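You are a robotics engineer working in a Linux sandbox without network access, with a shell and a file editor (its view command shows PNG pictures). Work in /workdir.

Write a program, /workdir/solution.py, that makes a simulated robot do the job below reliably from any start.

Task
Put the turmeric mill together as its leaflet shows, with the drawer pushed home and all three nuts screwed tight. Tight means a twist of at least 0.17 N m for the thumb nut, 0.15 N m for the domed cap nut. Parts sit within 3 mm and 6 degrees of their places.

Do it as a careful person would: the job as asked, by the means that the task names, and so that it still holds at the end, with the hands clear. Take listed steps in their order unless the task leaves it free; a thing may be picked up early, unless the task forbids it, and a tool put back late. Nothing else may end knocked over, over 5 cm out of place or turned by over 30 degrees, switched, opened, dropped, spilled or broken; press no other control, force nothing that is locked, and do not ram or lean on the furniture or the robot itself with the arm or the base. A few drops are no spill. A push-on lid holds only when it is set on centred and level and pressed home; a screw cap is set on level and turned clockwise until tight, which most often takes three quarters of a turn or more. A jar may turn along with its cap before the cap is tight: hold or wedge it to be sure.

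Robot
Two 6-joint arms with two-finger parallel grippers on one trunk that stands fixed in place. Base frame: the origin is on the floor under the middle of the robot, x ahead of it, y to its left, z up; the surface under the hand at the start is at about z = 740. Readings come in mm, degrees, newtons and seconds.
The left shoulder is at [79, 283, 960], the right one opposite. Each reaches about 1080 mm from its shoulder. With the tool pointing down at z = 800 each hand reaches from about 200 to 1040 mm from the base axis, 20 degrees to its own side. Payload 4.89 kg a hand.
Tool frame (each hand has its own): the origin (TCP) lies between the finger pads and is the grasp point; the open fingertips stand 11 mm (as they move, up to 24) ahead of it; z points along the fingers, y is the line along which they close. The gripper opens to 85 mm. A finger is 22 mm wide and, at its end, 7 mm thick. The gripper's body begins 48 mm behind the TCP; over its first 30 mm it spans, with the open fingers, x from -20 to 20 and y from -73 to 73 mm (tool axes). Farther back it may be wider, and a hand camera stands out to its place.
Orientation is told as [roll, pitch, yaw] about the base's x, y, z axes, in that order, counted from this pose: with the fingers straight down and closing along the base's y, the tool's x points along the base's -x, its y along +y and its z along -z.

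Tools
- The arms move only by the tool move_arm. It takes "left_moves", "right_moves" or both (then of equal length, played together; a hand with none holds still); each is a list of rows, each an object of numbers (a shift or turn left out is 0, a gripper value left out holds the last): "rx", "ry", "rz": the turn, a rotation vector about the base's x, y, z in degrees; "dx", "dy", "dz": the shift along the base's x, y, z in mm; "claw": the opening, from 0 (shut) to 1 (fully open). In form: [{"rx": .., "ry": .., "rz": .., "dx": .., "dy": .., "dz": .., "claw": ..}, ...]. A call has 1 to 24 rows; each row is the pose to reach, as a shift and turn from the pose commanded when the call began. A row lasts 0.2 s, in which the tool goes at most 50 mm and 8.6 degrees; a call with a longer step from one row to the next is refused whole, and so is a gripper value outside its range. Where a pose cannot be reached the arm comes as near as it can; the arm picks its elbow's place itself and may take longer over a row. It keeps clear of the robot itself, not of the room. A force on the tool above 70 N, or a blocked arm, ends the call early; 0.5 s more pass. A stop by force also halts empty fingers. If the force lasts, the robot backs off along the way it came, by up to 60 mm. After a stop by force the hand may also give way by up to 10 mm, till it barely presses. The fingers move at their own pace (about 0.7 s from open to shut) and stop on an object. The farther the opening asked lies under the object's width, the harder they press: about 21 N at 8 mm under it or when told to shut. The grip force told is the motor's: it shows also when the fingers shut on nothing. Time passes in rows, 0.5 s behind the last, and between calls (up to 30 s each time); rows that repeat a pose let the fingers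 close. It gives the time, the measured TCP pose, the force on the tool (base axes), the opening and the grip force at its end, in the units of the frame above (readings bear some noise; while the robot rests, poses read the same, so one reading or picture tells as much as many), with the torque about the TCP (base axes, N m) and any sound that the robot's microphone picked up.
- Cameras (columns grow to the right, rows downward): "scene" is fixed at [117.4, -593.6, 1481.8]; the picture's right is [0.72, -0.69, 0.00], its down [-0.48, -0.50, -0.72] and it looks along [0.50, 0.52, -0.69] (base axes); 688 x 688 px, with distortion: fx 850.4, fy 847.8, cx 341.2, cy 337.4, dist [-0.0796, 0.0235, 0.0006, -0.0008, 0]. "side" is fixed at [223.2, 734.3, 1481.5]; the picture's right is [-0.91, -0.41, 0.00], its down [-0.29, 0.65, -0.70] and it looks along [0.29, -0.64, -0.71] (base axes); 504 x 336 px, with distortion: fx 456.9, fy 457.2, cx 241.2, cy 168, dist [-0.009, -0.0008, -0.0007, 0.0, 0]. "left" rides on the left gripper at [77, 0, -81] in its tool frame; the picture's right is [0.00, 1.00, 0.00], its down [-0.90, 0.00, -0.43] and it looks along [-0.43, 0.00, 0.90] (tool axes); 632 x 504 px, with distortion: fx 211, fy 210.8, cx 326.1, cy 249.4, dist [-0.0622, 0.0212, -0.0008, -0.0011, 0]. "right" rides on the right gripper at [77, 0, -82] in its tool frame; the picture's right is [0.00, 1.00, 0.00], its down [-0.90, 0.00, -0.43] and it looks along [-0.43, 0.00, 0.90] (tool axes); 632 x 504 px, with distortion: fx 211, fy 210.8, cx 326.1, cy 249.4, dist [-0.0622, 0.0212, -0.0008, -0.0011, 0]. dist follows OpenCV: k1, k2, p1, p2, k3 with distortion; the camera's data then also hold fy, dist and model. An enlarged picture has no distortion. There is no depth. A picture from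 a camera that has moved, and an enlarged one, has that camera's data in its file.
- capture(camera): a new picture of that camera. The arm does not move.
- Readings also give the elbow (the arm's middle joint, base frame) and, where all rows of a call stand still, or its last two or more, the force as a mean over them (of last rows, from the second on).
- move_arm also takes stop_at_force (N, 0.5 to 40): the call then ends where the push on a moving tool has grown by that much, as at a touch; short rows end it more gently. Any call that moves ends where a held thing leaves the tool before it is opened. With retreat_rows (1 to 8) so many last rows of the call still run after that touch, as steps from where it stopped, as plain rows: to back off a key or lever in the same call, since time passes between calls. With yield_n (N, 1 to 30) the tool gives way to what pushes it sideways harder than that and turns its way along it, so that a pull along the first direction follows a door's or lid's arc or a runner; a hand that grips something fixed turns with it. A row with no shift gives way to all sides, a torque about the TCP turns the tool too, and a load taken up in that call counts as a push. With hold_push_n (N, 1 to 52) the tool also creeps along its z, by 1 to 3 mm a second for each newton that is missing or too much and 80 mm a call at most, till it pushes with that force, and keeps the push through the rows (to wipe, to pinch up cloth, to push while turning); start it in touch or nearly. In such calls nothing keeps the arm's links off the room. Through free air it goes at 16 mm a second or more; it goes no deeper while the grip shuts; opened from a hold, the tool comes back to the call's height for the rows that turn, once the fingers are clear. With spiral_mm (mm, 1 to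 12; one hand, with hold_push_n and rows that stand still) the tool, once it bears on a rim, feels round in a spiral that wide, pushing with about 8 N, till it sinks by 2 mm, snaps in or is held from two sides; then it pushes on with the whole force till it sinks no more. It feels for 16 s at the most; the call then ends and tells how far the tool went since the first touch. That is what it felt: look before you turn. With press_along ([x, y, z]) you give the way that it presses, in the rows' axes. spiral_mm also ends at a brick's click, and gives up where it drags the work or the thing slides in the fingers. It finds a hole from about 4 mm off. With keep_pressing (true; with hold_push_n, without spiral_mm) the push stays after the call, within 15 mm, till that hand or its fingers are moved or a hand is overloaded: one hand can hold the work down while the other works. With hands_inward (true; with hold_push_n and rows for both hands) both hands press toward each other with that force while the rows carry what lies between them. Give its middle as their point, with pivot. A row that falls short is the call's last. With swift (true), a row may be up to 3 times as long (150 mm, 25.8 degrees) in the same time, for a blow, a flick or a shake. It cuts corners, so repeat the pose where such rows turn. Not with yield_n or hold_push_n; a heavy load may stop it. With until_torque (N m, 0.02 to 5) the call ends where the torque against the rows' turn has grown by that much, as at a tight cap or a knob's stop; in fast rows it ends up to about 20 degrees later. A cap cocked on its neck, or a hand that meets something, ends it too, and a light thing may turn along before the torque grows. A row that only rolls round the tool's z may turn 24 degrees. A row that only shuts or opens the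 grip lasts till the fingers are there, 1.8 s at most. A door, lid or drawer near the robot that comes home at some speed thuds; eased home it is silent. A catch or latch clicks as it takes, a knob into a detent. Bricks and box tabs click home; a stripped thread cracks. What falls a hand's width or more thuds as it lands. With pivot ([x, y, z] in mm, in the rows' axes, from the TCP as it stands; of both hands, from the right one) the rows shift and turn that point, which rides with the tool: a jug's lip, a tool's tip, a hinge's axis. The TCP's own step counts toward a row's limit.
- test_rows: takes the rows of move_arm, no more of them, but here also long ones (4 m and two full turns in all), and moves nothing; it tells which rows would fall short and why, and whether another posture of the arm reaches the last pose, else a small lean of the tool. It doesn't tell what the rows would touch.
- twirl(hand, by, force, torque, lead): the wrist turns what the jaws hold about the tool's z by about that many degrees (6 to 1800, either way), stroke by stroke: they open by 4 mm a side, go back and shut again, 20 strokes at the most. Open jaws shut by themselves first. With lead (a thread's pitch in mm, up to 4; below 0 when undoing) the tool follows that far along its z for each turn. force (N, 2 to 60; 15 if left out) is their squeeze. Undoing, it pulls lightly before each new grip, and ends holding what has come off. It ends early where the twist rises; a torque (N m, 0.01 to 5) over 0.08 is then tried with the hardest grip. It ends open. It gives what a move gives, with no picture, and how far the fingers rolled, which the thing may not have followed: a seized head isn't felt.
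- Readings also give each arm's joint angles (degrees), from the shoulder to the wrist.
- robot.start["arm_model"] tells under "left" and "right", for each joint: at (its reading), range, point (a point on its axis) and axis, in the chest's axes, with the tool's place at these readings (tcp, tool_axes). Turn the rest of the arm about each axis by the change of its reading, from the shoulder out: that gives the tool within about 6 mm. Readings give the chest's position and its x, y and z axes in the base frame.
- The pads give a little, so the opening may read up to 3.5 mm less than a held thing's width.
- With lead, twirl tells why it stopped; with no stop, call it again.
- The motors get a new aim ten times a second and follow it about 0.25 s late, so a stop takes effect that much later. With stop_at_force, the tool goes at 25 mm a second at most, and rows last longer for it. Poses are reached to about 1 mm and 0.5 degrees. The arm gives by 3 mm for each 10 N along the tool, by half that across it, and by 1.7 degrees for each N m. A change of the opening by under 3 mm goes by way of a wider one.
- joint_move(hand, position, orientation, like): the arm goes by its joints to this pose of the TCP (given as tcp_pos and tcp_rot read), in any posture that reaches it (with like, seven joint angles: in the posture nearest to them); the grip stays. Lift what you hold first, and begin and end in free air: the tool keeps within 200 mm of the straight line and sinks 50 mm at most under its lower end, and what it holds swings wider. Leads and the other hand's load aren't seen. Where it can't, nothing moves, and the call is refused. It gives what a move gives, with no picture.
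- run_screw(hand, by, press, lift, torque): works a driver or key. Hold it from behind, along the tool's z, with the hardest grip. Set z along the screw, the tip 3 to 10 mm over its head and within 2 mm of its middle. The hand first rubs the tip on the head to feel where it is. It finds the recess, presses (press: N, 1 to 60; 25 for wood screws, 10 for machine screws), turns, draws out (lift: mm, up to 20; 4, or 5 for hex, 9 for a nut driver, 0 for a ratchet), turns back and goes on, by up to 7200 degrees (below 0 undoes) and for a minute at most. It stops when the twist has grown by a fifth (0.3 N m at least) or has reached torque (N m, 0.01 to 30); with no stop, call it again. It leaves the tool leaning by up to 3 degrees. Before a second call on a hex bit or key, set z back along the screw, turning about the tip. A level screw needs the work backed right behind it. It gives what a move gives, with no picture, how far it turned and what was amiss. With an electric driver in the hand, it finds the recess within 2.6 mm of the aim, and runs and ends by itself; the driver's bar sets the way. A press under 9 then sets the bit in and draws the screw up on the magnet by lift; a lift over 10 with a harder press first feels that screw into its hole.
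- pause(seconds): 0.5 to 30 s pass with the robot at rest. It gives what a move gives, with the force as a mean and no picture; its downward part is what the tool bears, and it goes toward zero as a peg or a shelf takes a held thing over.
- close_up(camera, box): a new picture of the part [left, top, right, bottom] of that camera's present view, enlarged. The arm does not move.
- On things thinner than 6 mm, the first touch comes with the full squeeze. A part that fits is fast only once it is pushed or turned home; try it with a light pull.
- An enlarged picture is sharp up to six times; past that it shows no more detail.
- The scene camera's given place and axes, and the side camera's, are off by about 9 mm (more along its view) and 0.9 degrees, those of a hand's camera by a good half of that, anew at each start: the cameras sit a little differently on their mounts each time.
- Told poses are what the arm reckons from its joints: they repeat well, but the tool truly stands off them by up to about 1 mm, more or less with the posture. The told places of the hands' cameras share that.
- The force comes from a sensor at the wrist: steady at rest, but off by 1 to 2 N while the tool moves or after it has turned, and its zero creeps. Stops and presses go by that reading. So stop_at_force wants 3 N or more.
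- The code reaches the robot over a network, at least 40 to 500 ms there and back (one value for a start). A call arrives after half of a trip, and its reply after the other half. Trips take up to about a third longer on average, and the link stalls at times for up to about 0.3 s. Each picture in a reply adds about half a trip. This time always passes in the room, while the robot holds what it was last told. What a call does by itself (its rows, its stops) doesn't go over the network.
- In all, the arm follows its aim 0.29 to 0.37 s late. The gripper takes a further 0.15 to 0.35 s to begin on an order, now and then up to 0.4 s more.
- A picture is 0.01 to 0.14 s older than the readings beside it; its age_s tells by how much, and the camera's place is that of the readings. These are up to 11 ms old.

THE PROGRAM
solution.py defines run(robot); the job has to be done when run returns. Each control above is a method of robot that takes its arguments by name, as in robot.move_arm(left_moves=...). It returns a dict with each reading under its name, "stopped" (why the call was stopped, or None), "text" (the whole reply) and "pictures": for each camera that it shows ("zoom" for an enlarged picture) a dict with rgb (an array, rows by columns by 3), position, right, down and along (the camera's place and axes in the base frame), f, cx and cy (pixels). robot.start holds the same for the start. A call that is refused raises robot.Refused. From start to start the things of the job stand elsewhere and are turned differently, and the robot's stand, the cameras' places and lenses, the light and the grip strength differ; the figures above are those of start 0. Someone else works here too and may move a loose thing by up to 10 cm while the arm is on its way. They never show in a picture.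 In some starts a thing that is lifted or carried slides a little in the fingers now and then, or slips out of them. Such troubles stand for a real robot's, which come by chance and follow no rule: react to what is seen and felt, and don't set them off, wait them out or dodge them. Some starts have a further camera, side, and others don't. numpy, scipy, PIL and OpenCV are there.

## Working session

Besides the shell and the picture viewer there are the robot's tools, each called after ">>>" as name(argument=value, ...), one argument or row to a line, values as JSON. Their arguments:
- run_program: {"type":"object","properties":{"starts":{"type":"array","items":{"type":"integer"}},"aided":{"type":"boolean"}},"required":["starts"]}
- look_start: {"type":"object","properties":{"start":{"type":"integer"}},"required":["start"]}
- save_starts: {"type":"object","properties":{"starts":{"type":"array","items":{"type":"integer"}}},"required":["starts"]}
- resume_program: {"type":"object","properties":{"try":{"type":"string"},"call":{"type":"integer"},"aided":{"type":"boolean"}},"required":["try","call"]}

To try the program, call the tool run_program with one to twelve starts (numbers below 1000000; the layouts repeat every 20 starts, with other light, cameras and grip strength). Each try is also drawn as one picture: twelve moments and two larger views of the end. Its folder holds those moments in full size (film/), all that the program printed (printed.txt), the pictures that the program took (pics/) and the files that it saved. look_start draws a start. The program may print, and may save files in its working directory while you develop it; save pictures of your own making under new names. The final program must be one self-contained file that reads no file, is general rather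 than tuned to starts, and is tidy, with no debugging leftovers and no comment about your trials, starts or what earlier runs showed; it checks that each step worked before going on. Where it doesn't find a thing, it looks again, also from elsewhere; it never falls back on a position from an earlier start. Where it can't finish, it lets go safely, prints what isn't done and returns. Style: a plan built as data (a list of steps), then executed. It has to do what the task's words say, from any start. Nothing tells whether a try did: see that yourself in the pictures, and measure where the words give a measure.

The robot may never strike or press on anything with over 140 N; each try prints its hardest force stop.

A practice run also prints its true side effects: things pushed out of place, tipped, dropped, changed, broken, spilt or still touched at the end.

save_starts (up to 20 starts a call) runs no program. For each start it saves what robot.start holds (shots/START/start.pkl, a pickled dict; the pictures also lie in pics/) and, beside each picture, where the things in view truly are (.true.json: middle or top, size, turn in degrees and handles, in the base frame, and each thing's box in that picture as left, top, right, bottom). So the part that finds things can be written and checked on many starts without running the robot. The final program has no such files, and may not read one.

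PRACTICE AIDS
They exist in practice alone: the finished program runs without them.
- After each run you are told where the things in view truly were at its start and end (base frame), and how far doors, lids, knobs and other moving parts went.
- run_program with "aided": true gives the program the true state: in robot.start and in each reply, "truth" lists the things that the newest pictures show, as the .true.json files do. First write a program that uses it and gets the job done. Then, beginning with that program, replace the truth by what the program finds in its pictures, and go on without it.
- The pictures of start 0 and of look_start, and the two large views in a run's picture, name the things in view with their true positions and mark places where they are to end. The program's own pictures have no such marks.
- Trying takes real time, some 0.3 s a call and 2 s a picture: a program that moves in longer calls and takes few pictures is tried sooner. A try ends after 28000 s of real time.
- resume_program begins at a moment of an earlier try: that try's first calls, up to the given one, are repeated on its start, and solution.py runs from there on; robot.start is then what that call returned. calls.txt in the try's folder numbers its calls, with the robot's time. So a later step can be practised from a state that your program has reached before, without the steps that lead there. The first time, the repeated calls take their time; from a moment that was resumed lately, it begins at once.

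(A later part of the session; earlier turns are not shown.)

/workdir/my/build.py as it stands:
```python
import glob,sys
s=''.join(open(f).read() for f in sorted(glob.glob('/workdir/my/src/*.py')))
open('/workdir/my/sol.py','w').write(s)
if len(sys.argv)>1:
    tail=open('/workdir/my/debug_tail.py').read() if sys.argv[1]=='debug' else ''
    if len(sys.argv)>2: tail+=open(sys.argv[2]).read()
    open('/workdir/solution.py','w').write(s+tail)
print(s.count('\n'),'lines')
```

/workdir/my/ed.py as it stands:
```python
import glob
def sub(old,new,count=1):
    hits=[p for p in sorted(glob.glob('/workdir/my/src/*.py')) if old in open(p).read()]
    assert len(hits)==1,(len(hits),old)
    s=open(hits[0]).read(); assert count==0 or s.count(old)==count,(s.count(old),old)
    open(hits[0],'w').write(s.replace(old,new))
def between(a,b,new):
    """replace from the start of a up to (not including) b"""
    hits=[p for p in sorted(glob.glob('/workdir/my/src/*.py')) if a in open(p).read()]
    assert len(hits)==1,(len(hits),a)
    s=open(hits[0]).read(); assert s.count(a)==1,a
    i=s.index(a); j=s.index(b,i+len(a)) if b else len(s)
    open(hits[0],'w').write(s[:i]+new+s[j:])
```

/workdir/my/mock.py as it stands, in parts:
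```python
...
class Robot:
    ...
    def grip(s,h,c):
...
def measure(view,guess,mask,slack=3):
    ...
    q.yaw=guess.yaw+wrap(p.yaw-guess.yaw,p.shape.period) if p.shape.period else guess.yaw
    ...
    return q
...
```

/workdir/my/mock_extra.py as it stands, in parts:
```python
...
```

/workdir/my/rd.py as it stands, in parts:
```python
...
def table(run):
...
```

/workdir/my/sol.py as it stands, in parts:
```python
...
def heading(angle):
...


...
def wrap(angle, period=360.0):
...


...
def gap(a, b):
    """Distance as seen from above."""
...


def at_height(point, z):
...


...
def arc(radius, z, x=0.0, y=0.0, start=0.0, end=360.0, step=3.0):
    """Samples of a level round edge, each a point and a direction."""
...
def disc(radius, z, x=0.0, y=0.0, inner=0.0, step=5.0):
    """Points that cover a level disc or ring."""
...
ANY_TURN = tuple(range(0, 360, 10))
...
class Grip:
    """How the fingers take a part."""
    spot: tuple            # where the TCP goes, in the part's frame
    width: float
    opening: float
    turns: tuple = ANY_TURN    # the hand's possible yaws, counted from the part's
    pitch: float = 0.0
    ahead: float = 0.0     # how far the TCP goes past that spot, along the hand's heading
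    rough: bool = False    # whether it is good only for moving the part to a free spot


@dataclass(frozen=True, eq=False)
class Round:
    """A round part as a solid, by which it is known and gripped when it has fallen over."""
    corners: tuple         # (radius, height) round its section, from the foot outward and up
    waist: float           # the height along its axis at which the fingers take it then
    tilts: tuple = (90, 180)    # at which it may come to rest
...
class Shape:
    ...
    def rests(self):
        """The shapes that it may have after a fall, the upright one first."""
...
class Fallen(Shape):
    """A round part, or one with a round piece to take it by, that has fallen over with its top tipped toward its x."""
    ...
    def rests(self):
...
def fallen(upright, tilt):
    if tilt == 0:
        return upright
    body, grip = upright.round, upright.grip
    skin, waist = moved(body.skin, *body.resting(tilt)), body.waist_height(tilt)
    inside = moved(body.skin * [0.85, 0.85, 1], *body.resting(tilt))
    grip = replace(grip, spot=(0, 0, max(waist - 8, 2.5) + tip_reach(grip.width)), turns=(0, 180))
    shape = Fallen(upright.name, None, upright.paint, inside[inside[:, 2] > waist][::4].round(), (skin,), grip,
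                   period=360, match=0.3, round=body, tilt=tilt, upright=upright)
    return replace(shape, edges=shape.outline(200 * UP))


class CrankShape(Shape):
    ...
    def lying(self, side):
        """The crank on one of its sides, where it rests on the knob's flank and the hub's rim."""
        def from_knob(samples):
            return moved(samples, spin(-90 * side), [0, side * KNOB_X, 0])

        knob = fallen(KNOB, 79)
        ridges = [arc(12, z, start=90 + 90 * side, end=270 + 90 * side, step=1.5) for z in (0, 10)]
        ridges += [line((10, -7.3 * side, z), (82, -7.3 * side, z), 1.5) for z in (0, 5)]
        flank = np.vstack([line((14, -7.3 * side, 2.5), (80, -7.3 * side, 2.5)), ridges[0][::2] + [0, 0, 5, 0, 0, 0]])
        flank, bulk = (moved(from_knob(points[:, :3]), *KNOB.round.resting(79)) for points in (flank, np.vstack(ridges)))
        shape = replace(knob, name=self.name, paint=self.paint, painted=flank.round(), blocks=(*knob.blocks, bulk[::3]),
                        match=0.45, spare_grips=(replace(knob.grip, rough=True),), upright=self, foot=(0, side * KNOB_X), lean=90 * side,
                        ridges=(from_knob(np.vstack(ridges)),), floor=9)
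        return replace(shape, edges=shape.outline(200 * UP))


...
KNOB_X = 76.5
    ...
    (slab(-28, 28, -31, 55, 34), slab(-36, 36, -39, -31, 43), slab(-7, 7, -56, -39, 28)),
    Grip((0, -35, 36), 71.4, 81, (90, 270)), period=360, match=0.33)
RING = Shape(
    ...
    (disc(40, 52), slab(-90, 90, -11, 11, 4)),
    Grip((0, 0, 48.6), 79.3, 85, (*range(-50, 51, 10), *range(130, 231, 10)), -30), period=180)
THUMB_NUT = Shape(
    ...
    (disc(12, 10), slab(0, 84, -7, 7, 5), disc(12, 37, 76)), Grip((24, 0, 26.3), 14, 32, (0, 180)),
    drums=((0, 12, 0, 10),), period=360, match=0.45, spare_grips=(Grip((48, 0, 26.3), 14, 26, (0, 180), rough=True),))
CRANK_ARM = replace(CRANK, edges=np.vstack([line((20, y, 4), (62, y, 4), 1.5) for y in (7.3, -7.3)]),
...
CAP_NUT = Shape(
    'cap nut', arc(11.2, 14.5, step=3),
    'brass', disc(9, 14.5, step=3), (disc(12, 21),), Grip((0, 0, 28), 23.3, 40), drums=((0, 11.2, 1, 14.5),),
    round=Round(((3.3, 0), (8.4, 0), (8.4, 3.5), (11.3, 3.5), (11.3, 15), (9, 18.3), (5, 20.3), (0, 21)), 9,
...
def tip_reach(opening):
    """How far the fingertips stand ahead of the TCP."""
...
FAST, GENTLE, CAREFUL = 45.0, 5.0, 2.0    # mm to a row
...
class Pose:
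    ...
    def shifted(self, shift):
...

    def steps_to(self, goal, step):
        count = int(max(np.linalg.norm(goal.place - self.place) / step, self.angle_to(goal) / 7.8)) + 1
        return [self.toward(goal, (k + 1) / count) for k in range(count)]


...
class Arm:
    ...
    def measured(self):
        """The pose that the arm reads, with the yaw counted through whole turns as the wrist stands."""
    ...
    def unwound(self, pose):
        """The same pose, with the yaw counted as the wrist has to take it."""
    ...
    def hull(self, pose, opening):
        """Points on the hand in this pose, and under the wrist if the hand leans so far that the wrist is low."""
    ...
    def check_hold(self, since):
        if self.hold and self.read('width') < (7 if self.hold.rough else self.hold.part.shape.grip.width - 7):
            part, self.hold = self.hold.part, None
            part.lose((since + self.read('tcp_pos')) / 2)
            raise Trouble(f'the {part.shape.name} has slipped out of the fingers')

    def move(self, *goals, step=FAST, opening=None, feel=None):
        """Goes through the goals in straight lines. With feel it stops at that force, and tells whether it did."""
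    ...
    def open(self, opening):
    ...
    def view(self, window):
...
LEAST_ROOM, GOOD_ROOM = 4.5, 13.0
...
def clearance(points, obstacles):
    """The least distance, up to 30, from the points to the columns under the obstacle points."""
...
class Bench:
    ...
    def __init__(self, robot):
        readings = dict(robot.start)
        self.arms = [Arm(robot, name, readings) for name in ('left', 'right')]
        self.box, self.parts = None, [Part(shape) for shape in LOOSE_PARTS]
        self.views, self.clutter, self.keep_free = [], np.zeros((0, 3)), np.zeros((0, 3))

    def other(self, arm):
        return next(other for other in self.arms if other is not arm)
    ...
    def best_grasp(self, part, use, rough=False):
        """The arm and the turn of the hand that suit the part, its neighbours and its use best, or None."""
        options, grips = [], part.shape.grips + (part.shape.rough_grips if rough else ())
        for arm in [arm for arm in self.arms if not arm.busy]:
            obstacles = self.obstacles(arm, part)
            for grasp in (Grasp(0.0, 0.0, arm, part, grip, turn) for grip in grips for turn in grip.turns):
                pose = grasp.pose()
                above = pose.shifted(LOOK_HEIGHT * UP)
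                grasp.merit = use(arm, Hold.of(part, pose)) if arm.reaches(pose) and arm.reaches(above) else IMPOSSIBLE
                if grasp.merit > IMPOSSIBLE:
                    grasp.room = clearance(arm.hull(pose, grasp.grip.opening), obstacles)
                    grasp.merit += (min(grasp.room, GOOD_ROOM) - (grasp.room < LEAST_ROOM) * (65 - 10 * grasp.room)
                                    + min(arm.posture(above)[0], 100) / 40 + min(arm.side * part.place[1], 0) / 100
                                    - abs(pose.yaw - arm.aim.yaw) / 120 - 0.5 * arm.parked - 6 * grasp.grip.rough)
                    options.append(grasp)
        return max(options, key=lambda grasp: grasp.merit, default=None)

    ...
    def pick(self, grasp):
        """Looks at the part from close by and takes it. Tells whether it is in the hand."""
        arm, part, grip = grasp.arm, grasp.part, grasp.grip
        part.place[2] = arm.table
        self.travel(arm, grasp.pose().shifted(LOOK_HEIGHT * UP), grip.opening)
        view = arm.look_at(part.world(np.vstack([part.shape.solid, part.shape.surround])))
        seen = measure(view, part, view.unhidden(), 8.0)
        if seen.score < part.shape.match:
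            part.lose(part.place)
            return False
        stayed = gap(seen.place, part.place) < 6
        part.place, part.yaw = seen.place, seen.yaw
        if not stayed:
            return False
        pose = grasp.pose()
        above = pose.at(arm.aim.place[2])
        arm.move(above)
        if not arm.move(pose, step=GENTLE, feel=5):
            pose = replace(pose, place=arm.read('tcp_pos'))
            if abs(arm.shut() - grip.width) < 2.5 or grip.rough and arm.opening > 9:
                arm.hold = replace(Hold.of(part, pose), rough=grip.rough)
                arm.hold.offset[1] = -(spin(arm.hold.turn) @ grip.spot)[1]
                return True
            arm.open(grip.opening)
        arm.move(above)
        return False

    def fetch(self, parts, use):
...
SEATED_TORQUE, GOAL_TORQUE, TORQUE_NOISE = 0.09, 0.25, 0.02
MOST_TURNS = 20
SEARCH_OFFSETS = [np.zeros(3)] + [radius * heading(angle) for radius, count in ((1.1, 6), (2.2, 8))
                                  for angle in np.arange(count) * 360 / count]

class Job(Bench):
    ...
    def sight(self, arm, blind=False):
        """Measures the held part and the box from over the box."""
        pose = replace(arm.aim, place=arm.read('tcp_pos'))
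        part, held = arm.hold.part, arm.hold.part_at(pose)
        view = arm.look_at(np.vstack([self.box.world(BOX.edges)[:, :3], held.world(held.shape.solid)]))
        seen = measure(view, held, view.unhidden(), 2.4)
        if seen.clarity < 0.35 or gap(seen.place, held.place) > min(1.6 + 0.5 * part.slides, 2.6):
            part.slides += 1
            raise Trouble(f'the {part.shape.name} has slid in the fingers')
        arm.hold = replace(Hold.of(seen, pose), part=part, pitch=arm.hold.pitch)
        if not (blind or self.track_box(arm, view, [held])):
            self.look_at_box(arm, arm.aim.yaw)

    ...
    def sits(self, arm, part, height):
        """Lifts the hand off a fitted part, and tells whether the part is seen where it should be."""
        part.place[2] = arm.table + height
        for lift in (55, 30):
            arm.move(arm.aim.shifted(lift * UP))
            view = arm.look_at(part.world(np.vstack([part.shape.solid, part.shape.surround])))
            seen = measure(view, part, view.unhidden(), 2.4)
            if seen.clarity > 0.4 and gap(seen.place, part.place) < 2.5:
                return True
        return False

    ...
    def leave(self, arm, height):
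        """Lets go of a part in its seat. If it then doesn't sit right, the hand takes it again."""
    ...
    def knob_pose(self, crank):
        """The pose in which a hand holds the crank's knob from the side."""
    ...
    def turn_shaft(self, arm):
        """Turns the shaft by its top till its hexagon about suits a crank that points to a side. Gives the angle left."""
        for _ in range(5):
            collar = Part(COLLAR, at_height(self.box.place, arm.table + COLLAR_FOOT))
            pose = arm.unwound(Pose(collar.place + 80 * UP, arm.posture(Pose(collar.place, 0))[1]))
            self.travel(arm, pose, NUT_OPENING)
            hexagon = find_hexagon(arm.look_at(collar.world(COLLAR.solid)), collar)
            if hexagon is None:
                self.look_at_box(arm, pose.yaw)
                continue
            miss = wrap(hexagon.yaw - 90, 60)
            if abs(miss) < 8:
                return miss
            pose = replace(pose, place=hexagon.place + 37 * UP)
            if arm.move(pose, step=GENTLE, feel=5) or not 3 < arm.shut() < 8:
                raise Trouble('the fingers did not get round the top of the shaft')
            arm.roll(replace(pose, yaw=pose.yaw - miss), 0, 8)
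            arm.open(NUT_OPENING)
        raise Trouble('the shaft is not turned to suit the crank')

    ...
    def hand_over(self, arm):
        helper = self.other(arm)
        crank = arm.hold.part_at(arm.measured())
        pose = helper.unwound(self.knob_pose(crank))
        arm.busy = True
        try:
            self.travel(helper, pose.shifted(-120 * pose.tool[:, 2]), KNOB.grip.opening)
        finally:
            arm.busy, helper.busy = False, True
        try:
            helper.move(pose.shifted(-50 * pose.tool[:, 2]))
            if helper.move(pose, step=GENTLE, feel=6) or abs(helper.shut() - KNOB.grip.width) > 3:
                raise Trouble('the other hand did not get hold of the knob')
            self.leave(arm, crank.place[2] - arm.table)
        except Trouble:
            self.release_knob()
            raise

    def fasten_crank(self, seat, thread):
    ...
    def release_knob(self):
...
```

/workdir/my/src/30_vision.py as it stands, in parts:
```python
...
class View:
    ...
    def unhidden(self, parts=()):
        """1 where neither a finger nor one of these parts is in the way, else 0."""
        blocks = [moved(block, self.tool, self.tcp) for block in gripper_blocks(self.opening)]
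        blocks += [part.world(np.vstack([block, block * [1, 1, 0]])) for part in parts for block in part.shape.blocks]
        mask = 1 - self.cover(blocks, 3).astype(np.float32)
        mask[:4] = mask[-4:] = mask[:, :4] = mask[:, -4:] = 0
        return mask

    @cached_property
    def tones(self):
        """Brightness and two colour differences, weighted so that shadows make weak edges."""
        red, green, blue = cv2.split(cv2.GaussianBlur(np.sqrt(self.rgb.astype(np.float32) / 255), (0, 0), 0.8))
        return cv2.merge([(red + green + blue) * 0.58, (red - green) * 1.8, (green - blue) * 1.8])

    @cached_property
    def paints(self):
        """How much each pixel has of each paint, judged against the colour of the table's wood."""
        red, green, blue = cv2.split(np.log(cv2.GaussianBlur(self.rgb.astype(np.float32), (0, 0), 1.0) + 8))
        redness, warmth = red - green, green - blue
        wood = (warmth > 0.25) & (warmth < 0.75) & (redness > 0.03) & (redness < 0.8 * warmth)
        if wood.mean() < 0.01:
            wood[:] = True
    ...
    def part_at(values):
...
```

```bash
cd /workdir/my; python3 - <<'EOF'
from ed import *
sub("""    'cap nut', arc(11.2, 14.5, step=3),
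    'brass', disc(9, 14.5, step=3), (disc(12, 21),), Grip((0, 0, 28), 23.3, 40), drums=((0, 11.2, 1, 14.5),),""",
"""    'cap nut', arc(11, 16),
    'brass', disc(9, 16, step=3), (disc(12, 21),), Grip((0, 0, 28), 23.3, 40), drums=((0, 11, 3, 16),),""")
sub("seen = measure(view, held, view.unhidden(), 2.4)\n        if seen.clarity < 0.35","seen = measure(view, held, view.unhidden(), 2.4, pose.yaw)\n        if seen.clarity < 0.35")
# rough grips
sub("""    rough: bool = False    # whether it is good only for moving the part to a free spot
""","""    rough: bool = False    # whether it is good only for moving the part to a free spot

    def leaning(self, pitch):
        \"\"\"A rough grip at the same spot, with the hand leaning so far and the fingertips clear of the table.\"\"\"
        (cosine, sine, _), reach = heading(pitch), tip_reach(self.width)
        height = max(self.spot[2] - reach, 2.5 + 11 * abs(sine)) + reach * cosine
        return replace(self, spot=(*self.spot[:2], height), pitch=pitch, ahead=(16 - reach) * sine, rough=True)
""")
between("    @cached_property\n    def rough_grips(self):","    @cached_property\n    def rests(self):\n        \"\"\"The shapes",'''    @cached_property
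    def rough_grips(self):
        """Grips for a tight spot."""
        return tuple(grip.leaning(pitch) for grip in self.spare_grips or (self.grip,) for pitch in (0, 12, -12, 30, -30))

''')
sub("""    shape = Fallen(upright.name, None, upright.paint, inside[inside[:, 2] > waist][::4].round(), (skin,), grip,
                   period=360, match=0.3, round=body, tilt=tilt, upright=upright)""",
"""    spares = [replace(grip, turns=ANY_TURN)] if upright.height < 60 else [
        Grip((x, 0, grip.spot[2]), grip.width, 32, (-30, 0, 30, 150, 180, 210)) for x in (0, 22, 44)]
    shape = Fallen(upright.name, None, upright.paint, inside[inside[:, 2] > waist][::4].round(), (skin,), grip,
                   period=360, match=0.3, round=body, tilt=tilt, spare_grips=tuple(spares), upright=upright)""")
sub("""        shape = replace(knob, name=self.name, paint=self.paint, painted=flank.round(), blocks=(*knob.blocks, bulk[::3]),
                        match=0.45, spare_grips=(replace(knob.grip, rough=True),), upright=self, foot=(0, side * KNOB_X), lean=90 * side,
                        ridges=(from_knob(np.vstack(ridges)),), floor=9)""",
"""        spares = (knob.grip, Grip((-7, 0, 25), 37, 56, (90, 270)), Grip((-20, side * KNOB_X, 27), 10, 28, (90, 270)))
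        shape = replace(knob, name=self.name, paint=self.paint, painted=flank.round(), blocks=(*knob.blocks, bulk[::3]),
                        match=0.45, spare_grips=spares, upright=self, foot=(0, side * KNOB_X), lean=90 * side,
                        ridges=(from_knob(np.vstack(ridges)),), floor=9)""")
sub("""    Grip((0, -35, 36), 71.4, 81, (90, 270)), period=360, match=0.33)""",
"""    Grip((0, -35, 36), 71.4, 81, (90, 270)), period=360, match=0.33,
    spare_grips=tuple(Grip((0, y, 34), 55.8, 68, (90, 270)) for y in (-12, 12, 36)))""")
sub("""(*range(-50, 51, 10), *range(130, 231, 10)), -30), period=180)""",
"""(*range(-50, 51, 10), *range(130, 231, 10)), -30), period=180,
    spare_grips=(Grip((0, 0, 51), 79.3, 85),))""")
sub("""spare_grips=(Grip((48, 0, 26.3), 14, 26, (0, 180), rough=True),))""",
"""
    spare_grips=(Grip((24, 0, 26.3), 14, 26, (0, 180)), Grip((48, 0, 26.3), 14, 26, (0, 180)), Grip((KNOB_X, 0, 38), 23.7, 40)))""")
sub("match=0.45, \n","match=0.45,\n")
sub("grip.rough and arm.opening > 9:","grip.rough and arm.opening > 6:")
sub("(7 if self.hold.rough else","(4 if self.hold.rough else")
# misses
sub("""        self.views, self.clutter, self.keep_free = [], np.zeros((0, 3)), np.zeros((0, 3))
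""","""        self.views, self.clutter, self.keep_free = [], np.zeros((0, 3)), np.zeros((0, 3))
        self.misses = []       # the poses in which a hand has failed to take a part
""")
sub("""                    grasp.room = clearance(arm.hull(pose, grasp.grip.opening), obstacles)
                    grasp.merit += (min(grasp.room, GOOD_ROOM) - (grasp.room""",
"""                    grasp.room = min(clearance(arm.hull(pose, grasp.grip.opening), obstacles), GOOD_ROOM)
                    grasp.room -= 5 * sum(pose.resembles(miss) for miss in self.misses)
                    grasp.merit += (grasp.room - (grasp.room""")
sub("""    def steps_to(self, goal, step):""","""    def resembles(self, other):
        \"\"\"Whether the fingers stand about the same way in both poses.\"\"\"
        return gap(self.place, other.place) < 8 and abs(wrap(self.yaw - other.yaw, 180)) + abs(self.pitch - other.pitch) < 15

    def steps_to(self, goal, step):""")
sub("""            arm.open(grip.opening)
        arm.move(above)
        return False""","""            arm.open(grip.opening)
        self.misses.append(pose)
        arm.move(above)
        return False""")
# hexagon creep
sub("""MOST_TURNS = 20
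""","""MOST_TURNS = 20
HEX_CREEP = 4.0               # how far the shaft turns in the crank's play while the nut is run down
""")
sub("miss = wrap(hexagon.yaw - 90, 60)","miss = wrap(hexagon.yaw - HEX_CREEP - 90, 60)")
# re-centre
sub("""            if seen.clarity > 0.4 and gap(seen.place, part.place) < 2.5:
                return True""","""            if seen.clarity > 0.4 and gap(seen.place, part.place) < 2.5:
                part.place = seen.place
                return True""")
sub("""        helper = self.other(arm)
        crank = arm.hold.part_at(arm.measured())
        pose = helper.unwound(self.knob_pose(crank))
""","""        helper, crank, held = self.other(arm), arm.hold.part, arm.hold.part_at(arm.measured())
        pose = helper.unwound(self.knob_pose(held))
""")
sub("""            self.leave(arm, crank.place[2] - arm.table)
        except Trouble:
            self.release_knob()
            raise
""","""            self.leave(arm, held.place[2] - arm.table)
        except Trouble:
            self.release_knob()
            raise
        if gap(crank.place, self.box.place) > 2:    # the shaft has been pulled aslant
            shift = at_height(self.box.place - crank.place, 0)
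            helper.move(helper.aim.shifted(shift), step=CAREFUL, feel=6)
            crank.place += shift
""")
EOF
python3 build.py; grep -n "rough" src/*.py | cut -c1-170; sed -n 1,200p mock.py | grep -n "environ\|def \|class " ; cat mk.sh
```

```text
1993 lines
src/20_shapes.py:15:    rough: bool = False    # whether it is good only for moving the part to a free spot
src/20_shapes.py:18:        """A rough grip at the same spot, with the hand leaning so far and the fingertips clear of the table."""
src/20_shapes.py:21:        return replace(self, spot=(*self.spot[:2], height), pitch=pitch, ahead=(16 - reach) * sine, rough=True)
src/20_shapes.py:98:    def rough_grips(self):
src/40_arm.py:54:    rough: bool = False
src/40_arm.py:109:        """The pose that the arm reads, with the yaw counted through whole turns as the wrist stands."""
src/40_arm.py:112:        rough = self.side * (joints[-1] - joints[0])
src/40_arm.py:113:        return Pose(self.read('tcp_pos'), rough + wrap(yaw - rough), -pitch)
src/40_arm.py:189:        if self.hold and self.read('width') < (4 if self.hold.rough else self.hold.part.shape.grip.width - 7):
src/40_arm.py:195:        """Goes through the goals in straight lines. With feel it stops at that force, and tells whether it did."""
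src/40_arm.py:270:    """Moves several arms at once through free air, each straight to its goal."""
src/50_bench.py:254:    def best_grasp(self, part, use, rough=False):
src/50_bench.py:256:        options, grips = [], part.shape.grips + (part.shape.rough_grips if rough else ())
src/50_bench.py:268:                                    - abs(pose.yaw - arm.aim.yaw) / 120 - 0.5 * arm.parked - 6 * grasp.grip.rough)
src/50_bench.py:295:            if abs(arm.shut() - grip.width) < 2.5 or grip.rough and arm.opening > 6:
src/50_bench.py:296:                arm.hold = replace(Hold.of(part, pose), rough=grip.rough)
src/50_bench.py:338:        grasps = [grasp for grasp in (self.best_grasp(other, any_use, rough=True) for other in [part] + neighbours) if grasp]
src/50_bench.py:369:        pose, rough = self.free_pose(arm, use, away_from), arm.hold.rough
src/50_bench.py:374:        if rough:
7:def tpart(t):
13:class Refused(Exception): pass
15:class Robot:
17:    def __init__(s,n):
27:        s.clutter=np.vstack(cl); s.clock=0; s.n=0; s.held={'left':None,'right':None}; s.turns={}; s.worst={}; s.step=''; s.picks=0; s.tq=0; s.carried=0; s.rng=np.random.default_rng(n+int(os.environ.get('SEED',0))); s.drops={k:s.rng.uniform(20,250) for k in os.environ.get('DROP','').split(',')}
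29:    def pose(s,h): return Pose(s.pos[h],s.yaw[h],-s.rot[h].as_euler('xyz',degrees=True)[1])
30:    def reply(s,stopped=None):
36:    def floor(s,p):
41:    def down(s,p): return min(6,s.turns.get(p,0)/360*(1 if p.shape is THUMB_NUT else .6))
42:    def note(s,key,v):
44:    def grip(s,h,c):
60:    def move_arm(s,left_moves=None,right_moves=None,stop_at_force=None,until_torque=None,**kw):
115:    def close_up(s,camera,box):
119:    def pause(s,seconds): s.n+=1; s.clock+=seconds; return s.reply()
120:def copy(p): return Part(p.shape,p.place.copy(),p.yaw,0.9,0.9)
121:def measure(view,guess,mask,slack=3):
126:def find_part(views,shape,others,base,near=None,reach=None):
129:def inview(views,p): return len(views)>1 or gap(views[0].camera()[0]+50*heading(bearing(-views[0].tool[:,0])),p.place)<230
130:def unknown(shape,others): return [p for p in R.parts if p.shape.name==shape.name and not any(o.shape.name==shape.name and gap(o.place,p.place)<5 for o in others)]
139:def att(job,name,*a):
cd /workdir/my; (python3 mock.py 0 1 2 3 4 5 6 7 8 9 > m1.txt 2>&1 & python3 mock.py 10 11 12 13 14 15 16 17 18 19 > m2.txt 2>&1; wait); cat m1.txt m2.txt | sed 's/np.float64//g' | python3 -c "
import sys,re
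out=[]
for l in sys.stdin:
    l=l.rstrip()
    if l.startswith('=='): n=l.split()[1]; l=l[len(n)+3:].strip(); msgs=[]
    if '{' in l:
        d=eval(l[l.index('{'):]); d={k:v for k,v in d.items() if v[0]<2.5}
        if d or msgs: print(n,msgs[:3],l[:l.index('{')].strip(),str(d)[:200])
    elif not re.search('slipped out|^ *drop|put together',l) and l not in msgs: msgs.append(l)
"
```

```bash
cd /workdir/my; cat mock.py
```

```text
"""kinematic mock: python3 mock.py [-v] starts..."""
import os,sys,pickle,time,traceback,numpy as np
import sol
from sol import *
from lay import truth
SH={'mill box':BOX,'mill drawer':DRAWER,'ring burr':RING,'burr shaft':SHAFT,'mill hopper':HOPPER,'thumb nut':THUMB_NUT,'hopper lid':LID,'grind collar':COLLAR,'mill crank':CRANK,'domed cap nut':CAP_NUT}
def tpart(t):
    sh=SH[t['name']]; p=at_height(t['centre'],t['foot_top_z'][0]); y=t['yaw']
    if sh is CRANK: p=p-38.5*heading(y)
    if sh is HOPPER: y+=45
    return Part(sh,p,y)
FLOOR={'drawer':12,'ring burr':60,'burr shaft':60,'hopper':78,'thumb nut':88,'lid':123,'collar':149,'crank':163,'cap nut':179}
class Refused(Exception): pass
V='-v' in sys.argv
class Robot:
    Refused=Refused
    def __init__(s,n):
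        s.start=pickle.load(open(f'/workdir/shots/{n}/start.pkl','rb')); s.r={k:v for k,v in s.start.items() if k not in('pictures','arm_model')}
        T=truth(n); s.parts=[tpart(t) for t in T if t['name'] in SH]; s.box=[p for p in s.parts if p.shape is BOX][0]
        cl=[np.zeros((0,3))]
        for t in T:
            if t['name'] not in SH and t.get('size'):
                w,h,z=t['size']; P=slab(-w/2,w/2,-h/2,h/2,z,10)
                if 'leaf' in t['name']: P[:,2]=np.minimum(z,10+(P[:,1]+h/2)*2.6)
                if 'turnt' in t['name']: P=disc(106,20,step=10)
                cl.append(moved(P,spin(t['yaw']),at_height(t['centre'],740)))
        s.clutter=np.vstack(cl); s.clock=0; s.n=0; s.held={'left':None,'right':None}; s.turns={}; s.worst={}; s.step=''; s.picks=0; s.tq=0; s.carried=0; s.rng=np.random.default_rng(n+int(os.environ.get('SEED',0))); s.drops={k:s.rng.uniform(20,250) for k in os.environ.get('DROP','').split(',')}
        s.pos={h:np.array(s.r[h+'_tcp_pos']) for h in s.held}; s.rot={h:Rotation.from_euler('xyz',s.r[h+'_tcp_rot'],degrees=True) for h in s.held}; s.yaw={h:0. for h in s.held}; s.w={h:85. for h in s.held}
    def pose(s,h): return Pose(s.pos[h],s.yaw[h],-s.rot[h].as_euler('xyz',degrees=True)[1])
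    def reply(s,stopped=None):
        r={'stopped':stopped,'text':'','clock':s.clock}
        for h in s.held:
            r[h+'_tcp_pos']=list(s.pos[h]); r[h+'_tcp_rot']=list(s.rot[h].as_euler('xyz',degrees=True)); r[h+'_width']=s.w[h]
            r[h+'_joint angles']=[0,0,0,0,0,0,s.yaw[h]*(1 if h=='left' else -1)]; r[h+'_ft_torque']=[0,0,s.tq if s.held[h] else 0]; r[h+'_contact_force']=[0,0,0]; r[h+'_gripper_force']=21
        return r
    def floor(s,p):
        l=s.box.local(p.place)
        if p.shape is DRAWER: return 752 if abs(l[0])<5 and -100<l[1]<0 else 740
        if max(abs(l[:2]))<70: return 740+FLOOR[p.shape.name]-s.down(p)
        return 740
    def down(s,p): return min(6,s.turns.get(p,0)/360*(1 if p.shape is THUMB_NUT else .6))
    def note(s,key,v):
        if v<s.worst.get(key,(99,))[0]: s.worst[key]=(round(v,1),s.n)
    def grip(s,h,c):
        if c>0 or s.w[h]==0:
            if c*85>s.w[h]+.5 and s.held[h]:
                p=s.held[h].part; p.place[2]=s.floor(p); s.held[h]=None
                if V: print('   release',p.shape.name,p.place.round(),round(p.yaw))
            if not s.held[h]: s.w[h]=c*85
            return
        if s.held[h]: return
        for p in s.parts:
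            if p.shape.grip and min(np.linalg.norm(p.point(*g.spot)-s.pos[h]) for g in p.shape.grips+p.shape.rough_grips)<9:
                s.carried=0
                s.w[h]=p.shape.grip.width; s.held[h]=Hold.of(p,s.pose(h)); s.picks+=s.floor(p)==740
                if V: print('   grip',h,p.shape.name,p.place.round(),'yaw',round(s.yaw[h]))
                return
            if p.shape is CRANK and np.linalg.norm(p.point(76,0,27)-s.pos[h])<20: s.w[h]=23.7; return
        s.w[h]=5.8*(gap(s.box.place,s.pos[h])<3 and abs(s.pos[h][2]-940)<3)
    def move_arm(s,left_moves=None,right_moves=None,stop_at_force=None,until_torque=None,**kw):
        s.n+=1; s.clock+=.8
        M={h:m for h,m in(('left',left_moves),('right',right_moves)) if m}
        p0=dict(s.pos); r0=dict(s.rot); N=len(list(M.values())[0]); assert 1<=N<=24
        for i in range(N):
            for h,m in M.items():
                row=m[i]; d=np.array([row.get(k,0) for k in('dx','dy','dz')]); rv=np.array([row.get(k,0) for k in('rx','ry','rz')])
                if 'claw' in row: assert 0<=row['claw']<=1
                p=p0[h]+d; R=Rotation.from_rotvec(rv,degrees=True)*r0[h]; dp=np.linalg.norm(p-s.pos[h]); dr=(R*s.rot[h].inv()).as_rotvec(degrees=True)
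                roll=dp<1e-6 and np.linalg.norm(dr[:2])<.3
                if dp>50 or np.linalg.norm(dr)>(24 if roll else 8.6): raise Refused(f'step {dp} {dr}')
                s.clock+=max(.2,dp/25 if stop_at_force else 0)
                old=s.yaw[h]; s.pos[h]=p; s.rot[h]=R; s.yaw[h]+=wrap(R.as_euler('xyz',degrees=True)[2]-s.yaw[h])
                if 'claw' in row: s.grip(h,row['claw'])
                A=JOB.arms[h=='right']; st,az,tw=A.posture(s.pose(h)); s.note(f'stretch',st); s.note('twist',175-abs(s.yaw[h]-az) if abs(s.pose(h).pitch)<1 else 175-abs(tw))
                H=s.held[h]; skip=[]
                if H and H.part.shape.tilt and s.pose(h).pitch<H.pitch-10 and not (A.hold and A.hold.rough):
                    T=H.tipped(); H.part.shape=T.part.shape; H=s.held[h]=replace(T,part=H.part)
                if H and not roll: s.carried+=dp
                if H and H.part.shape.name in s.drops and s.carried>s.drops[H.part.shape.name]:
                    pt=H.part; del s.drops[pt.shape.name]; pt.shape=s.rng.choice(pt.shape.rests[1:] or pt.shape.rests); pt.yaw=s.rng.uniform(-180,180)
                    ob=np.vstack([s.clutter]+[q.world(q.shape.solid) for q in s.parts if q is not pt])
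                    for k in range(500):
                        pt.place=at_height(s.pos[h]+s.rng.normal(size=3)*60,740)
                        if clearance(pt.world(pt.shape.solid*[1,1,0]),ob)>3 and pt.place[0]>250: break
                    print('   drop',pt.shape.name,pt.shape.tilt,pt.place.round(),round(pt.yaw))
                    s.held[h]=None; s.w[h]=0; return s.reply('the held thing left the tool')
                if H:
                    q=H.part_at(s.pose(h)); pt=H.part; skip=[pt]
                    if pt.shape in(THUMB_NUT,CAP_NUT) and s.floor(pt)>800 and roll and until_torque:
                        s.turns[pt]=s.turns.get(pt,0)+old-s.yaw[h]; pt.place[2]=s.floor(pt); s.held[h]=Hold.of(pt,s.pose(h))
                        if s.down(pt)>=6: return s.reply('the torque grew by the amount asked')
                    else:
                        s.tq=0.3*(pt.shape in(THUMB_NUT,CAP_NUT) and s.down(pt)>=6)
                        if pt.shape is CAP_NUT and s.down(pt)>=6 and not any(a.busy for a in JOB.arms):
                            [c for c in s.parts if c.shape is CRANK][0].yaw+=s.yaw[h]-old
                        pt.place,pt.yaw=q.place,q.yaw
                    f=s.floor(pt)
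                    f+=2*(abs(H.pitch)>35)
                    if pt.place[2]<f-.01 and stop_at_force and d[2]<0:
                        s.pos[h]=s.pos[h]+UP*(f-pt.place[2]); pt.place[2]=f; return s.reply('the force on the tool changed')
                elif s.w[h]==0:
                    D=[c for c in s.parts if c.shape is DRAWER][0]; l=s.box.local(s.pos[h]); ld=s.box.local(D.place); skip=[D]
                    if l[2]<60 and abs(l[0])<10 and l[1]+67>ld[1]:
                        D.place=s.box.point(0,min(l[1]+67,-31),12)
                        if l[1]+67>-31: s.pos[h]=s.box.point(l[0],-98,l[2]); return s.reply('the force')
                po=s.pose(h); hp=A.hull(po,s.w[h])
                for q in s.parts:
                    if q not in skip and gap(q.place,po.place)<260 and not(q.shape.grip and (gap(q.point(*q.shape.grip.spot),po.place)<5 or abs(po.pitch)>5 and gap(q.place,po.place)<30)):
                        if not (q.shape is CRANK and q.place[2]>800): s.note(f'{s.step[:14]}|hand-{q.shape.name}',clearance(hp,q.world(q.shape.solid)))
                        if H and s.floor(H.part)==740 and not(H.part.shape is DRAWER and q is s.box) and not (H.part.place[2]>800 and max(abs(s.box.local(q.place)[:2]))<70 and max(abs(s.box.local(H.part.place)[:2]))<70): s.note(f'{s.step[:14]}|held-{q.shape.name}',clearance(H.part.world(H.part.shape.solid*[1,1,0]),q.world(q.shape.solid)))
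                s.note(f'{s.step[:14]}|hand-clutter',clearance(hp,s.clutter)); s.note('hand-table',hp[:,2].min()-740+4)
                o='left' if h=='right' else 'right'; oo=s.pose(o)
                if np.linalg.norm(oo.place-po.place)<400: s.note(f'{s.step[:14]}|hand-hand',cKDTree(moved(hand_points(round(s.w[o])),oo.tool,oo.place)).query(hp)[0].min())
        return s.reply()
    def close_up(s,camera,box):
        s.n+=1; s.clock+=.4; assert box[2]>box[0]>=0 and box[3]>box[1]>=0 and box[2]<=632 and box[3]<=504,box
        ax=s.pose(camera).tool@CAMERA_AXES
        return {'stopped':None,'text':'','pictures':{'zoom':dict(rgb=np.zeros((504,632,3),np.uint8),f=400,cx=316,cy=252,right=ax[:,0],down=ax[:,1],along=ax[:,2])}}
    def pause(s,seconds): s.n+=1; s.clock+=seconds; return s.reply()
def copy(p): return Part(p.shape,p.place.copy(),p.yaw,0.9,0.9)
def measure(view,guess,mask,slack=3):
    p=min([p for p in R.parts if p.shape.name==guess.shape.name],key=lambda p:gap(p.place,guess.place)); q=copy(p); q.place[2]=guess.place[2]
    q.yaw=guess.yaw+wrap(p.yaw-guess.yaw,p.shape.period) if p.shape.period else guess.yaw
    if p.shape.tilt!=guess.shape.tilt or gap(p.place,guess.place)>slack*1.4 or abs(p.place[2]-guess.place[2])>4: q=copy(guess); q.score=q.clarity=0.05
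    return q
def find_part(views,shape,others,base,near=None,reach=None):
    for p in R.parts:
        if p.shape is shape and inview(views,p) and not any(o.shape is shape and gap(o.place,p.place)<5 for o in others): return copy(p)
def inview(views,p): return len(views)>1 or gap(views[0].camera()[0]+50*heading(bearing(-views[0].tool[:,0])),p.place)<230
def unknown(shape,others): return [p for p in R.parts if p.shape.name==shape.name and not any(o.shape.name==shape.name and gap(o.place,p.place)<5 for o in others)]
sol.find_strays=lambda view,shape,others,base:[p.place+[4,3,0] for p in unknown(shape,others) if inview([view],p)]
sol.find_resting=lambda view,shape,near,others,*a:next((copy(p) for p in unknown(shape,others) if gap(p.place,near)<20),None)
sol.measure=measure; sol.find_part=find_part; sol.find_box=lambda *a:Part(BOX,R.box.place.copy(),wrap(R.box.yaw,90),.9)
sol.calibrate=lambda *a:(np.zeros(6),sol.find_box()); sol.support=lambda *a:(1,1); sol.map_clutter=lambda *a:R.clutter
sol.opening_contrast=lambda v,f:1. if abs(wrap(f.yaw-R.box.yaw))<10 else 0
sol.View.unhidden=lambda *a:None
exec(open('/workdir/my/mock_extra.py').read())
_att=sol.attempt
def att(job,name,*a):
    global JOB
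    JOB=job; R.step=name; c=R.clock; t=time.process_time(); ok=_att(job,name,*a)
    if V: print(f'{name}: {R.clock-c:.0f}s cpu {time.process_time()-t:.1f} call {R.n}')
    return ok
sol.attempt=att
for n in [int(a) for a in sys.argv[1:] if a!='-v']:
    R=Robot(n); t=time.process_time(); print('==',n,end=' ')
    try: sol.run(R)
    except Exception: traceback.print_exc()
    print(f'   clock {R.clock:.0f} calls {R.n} picks {R.picks} cpu {time.process_time()-t:.0f}',{k:v for k,v in R.worst.items() if v[0]<4})
```

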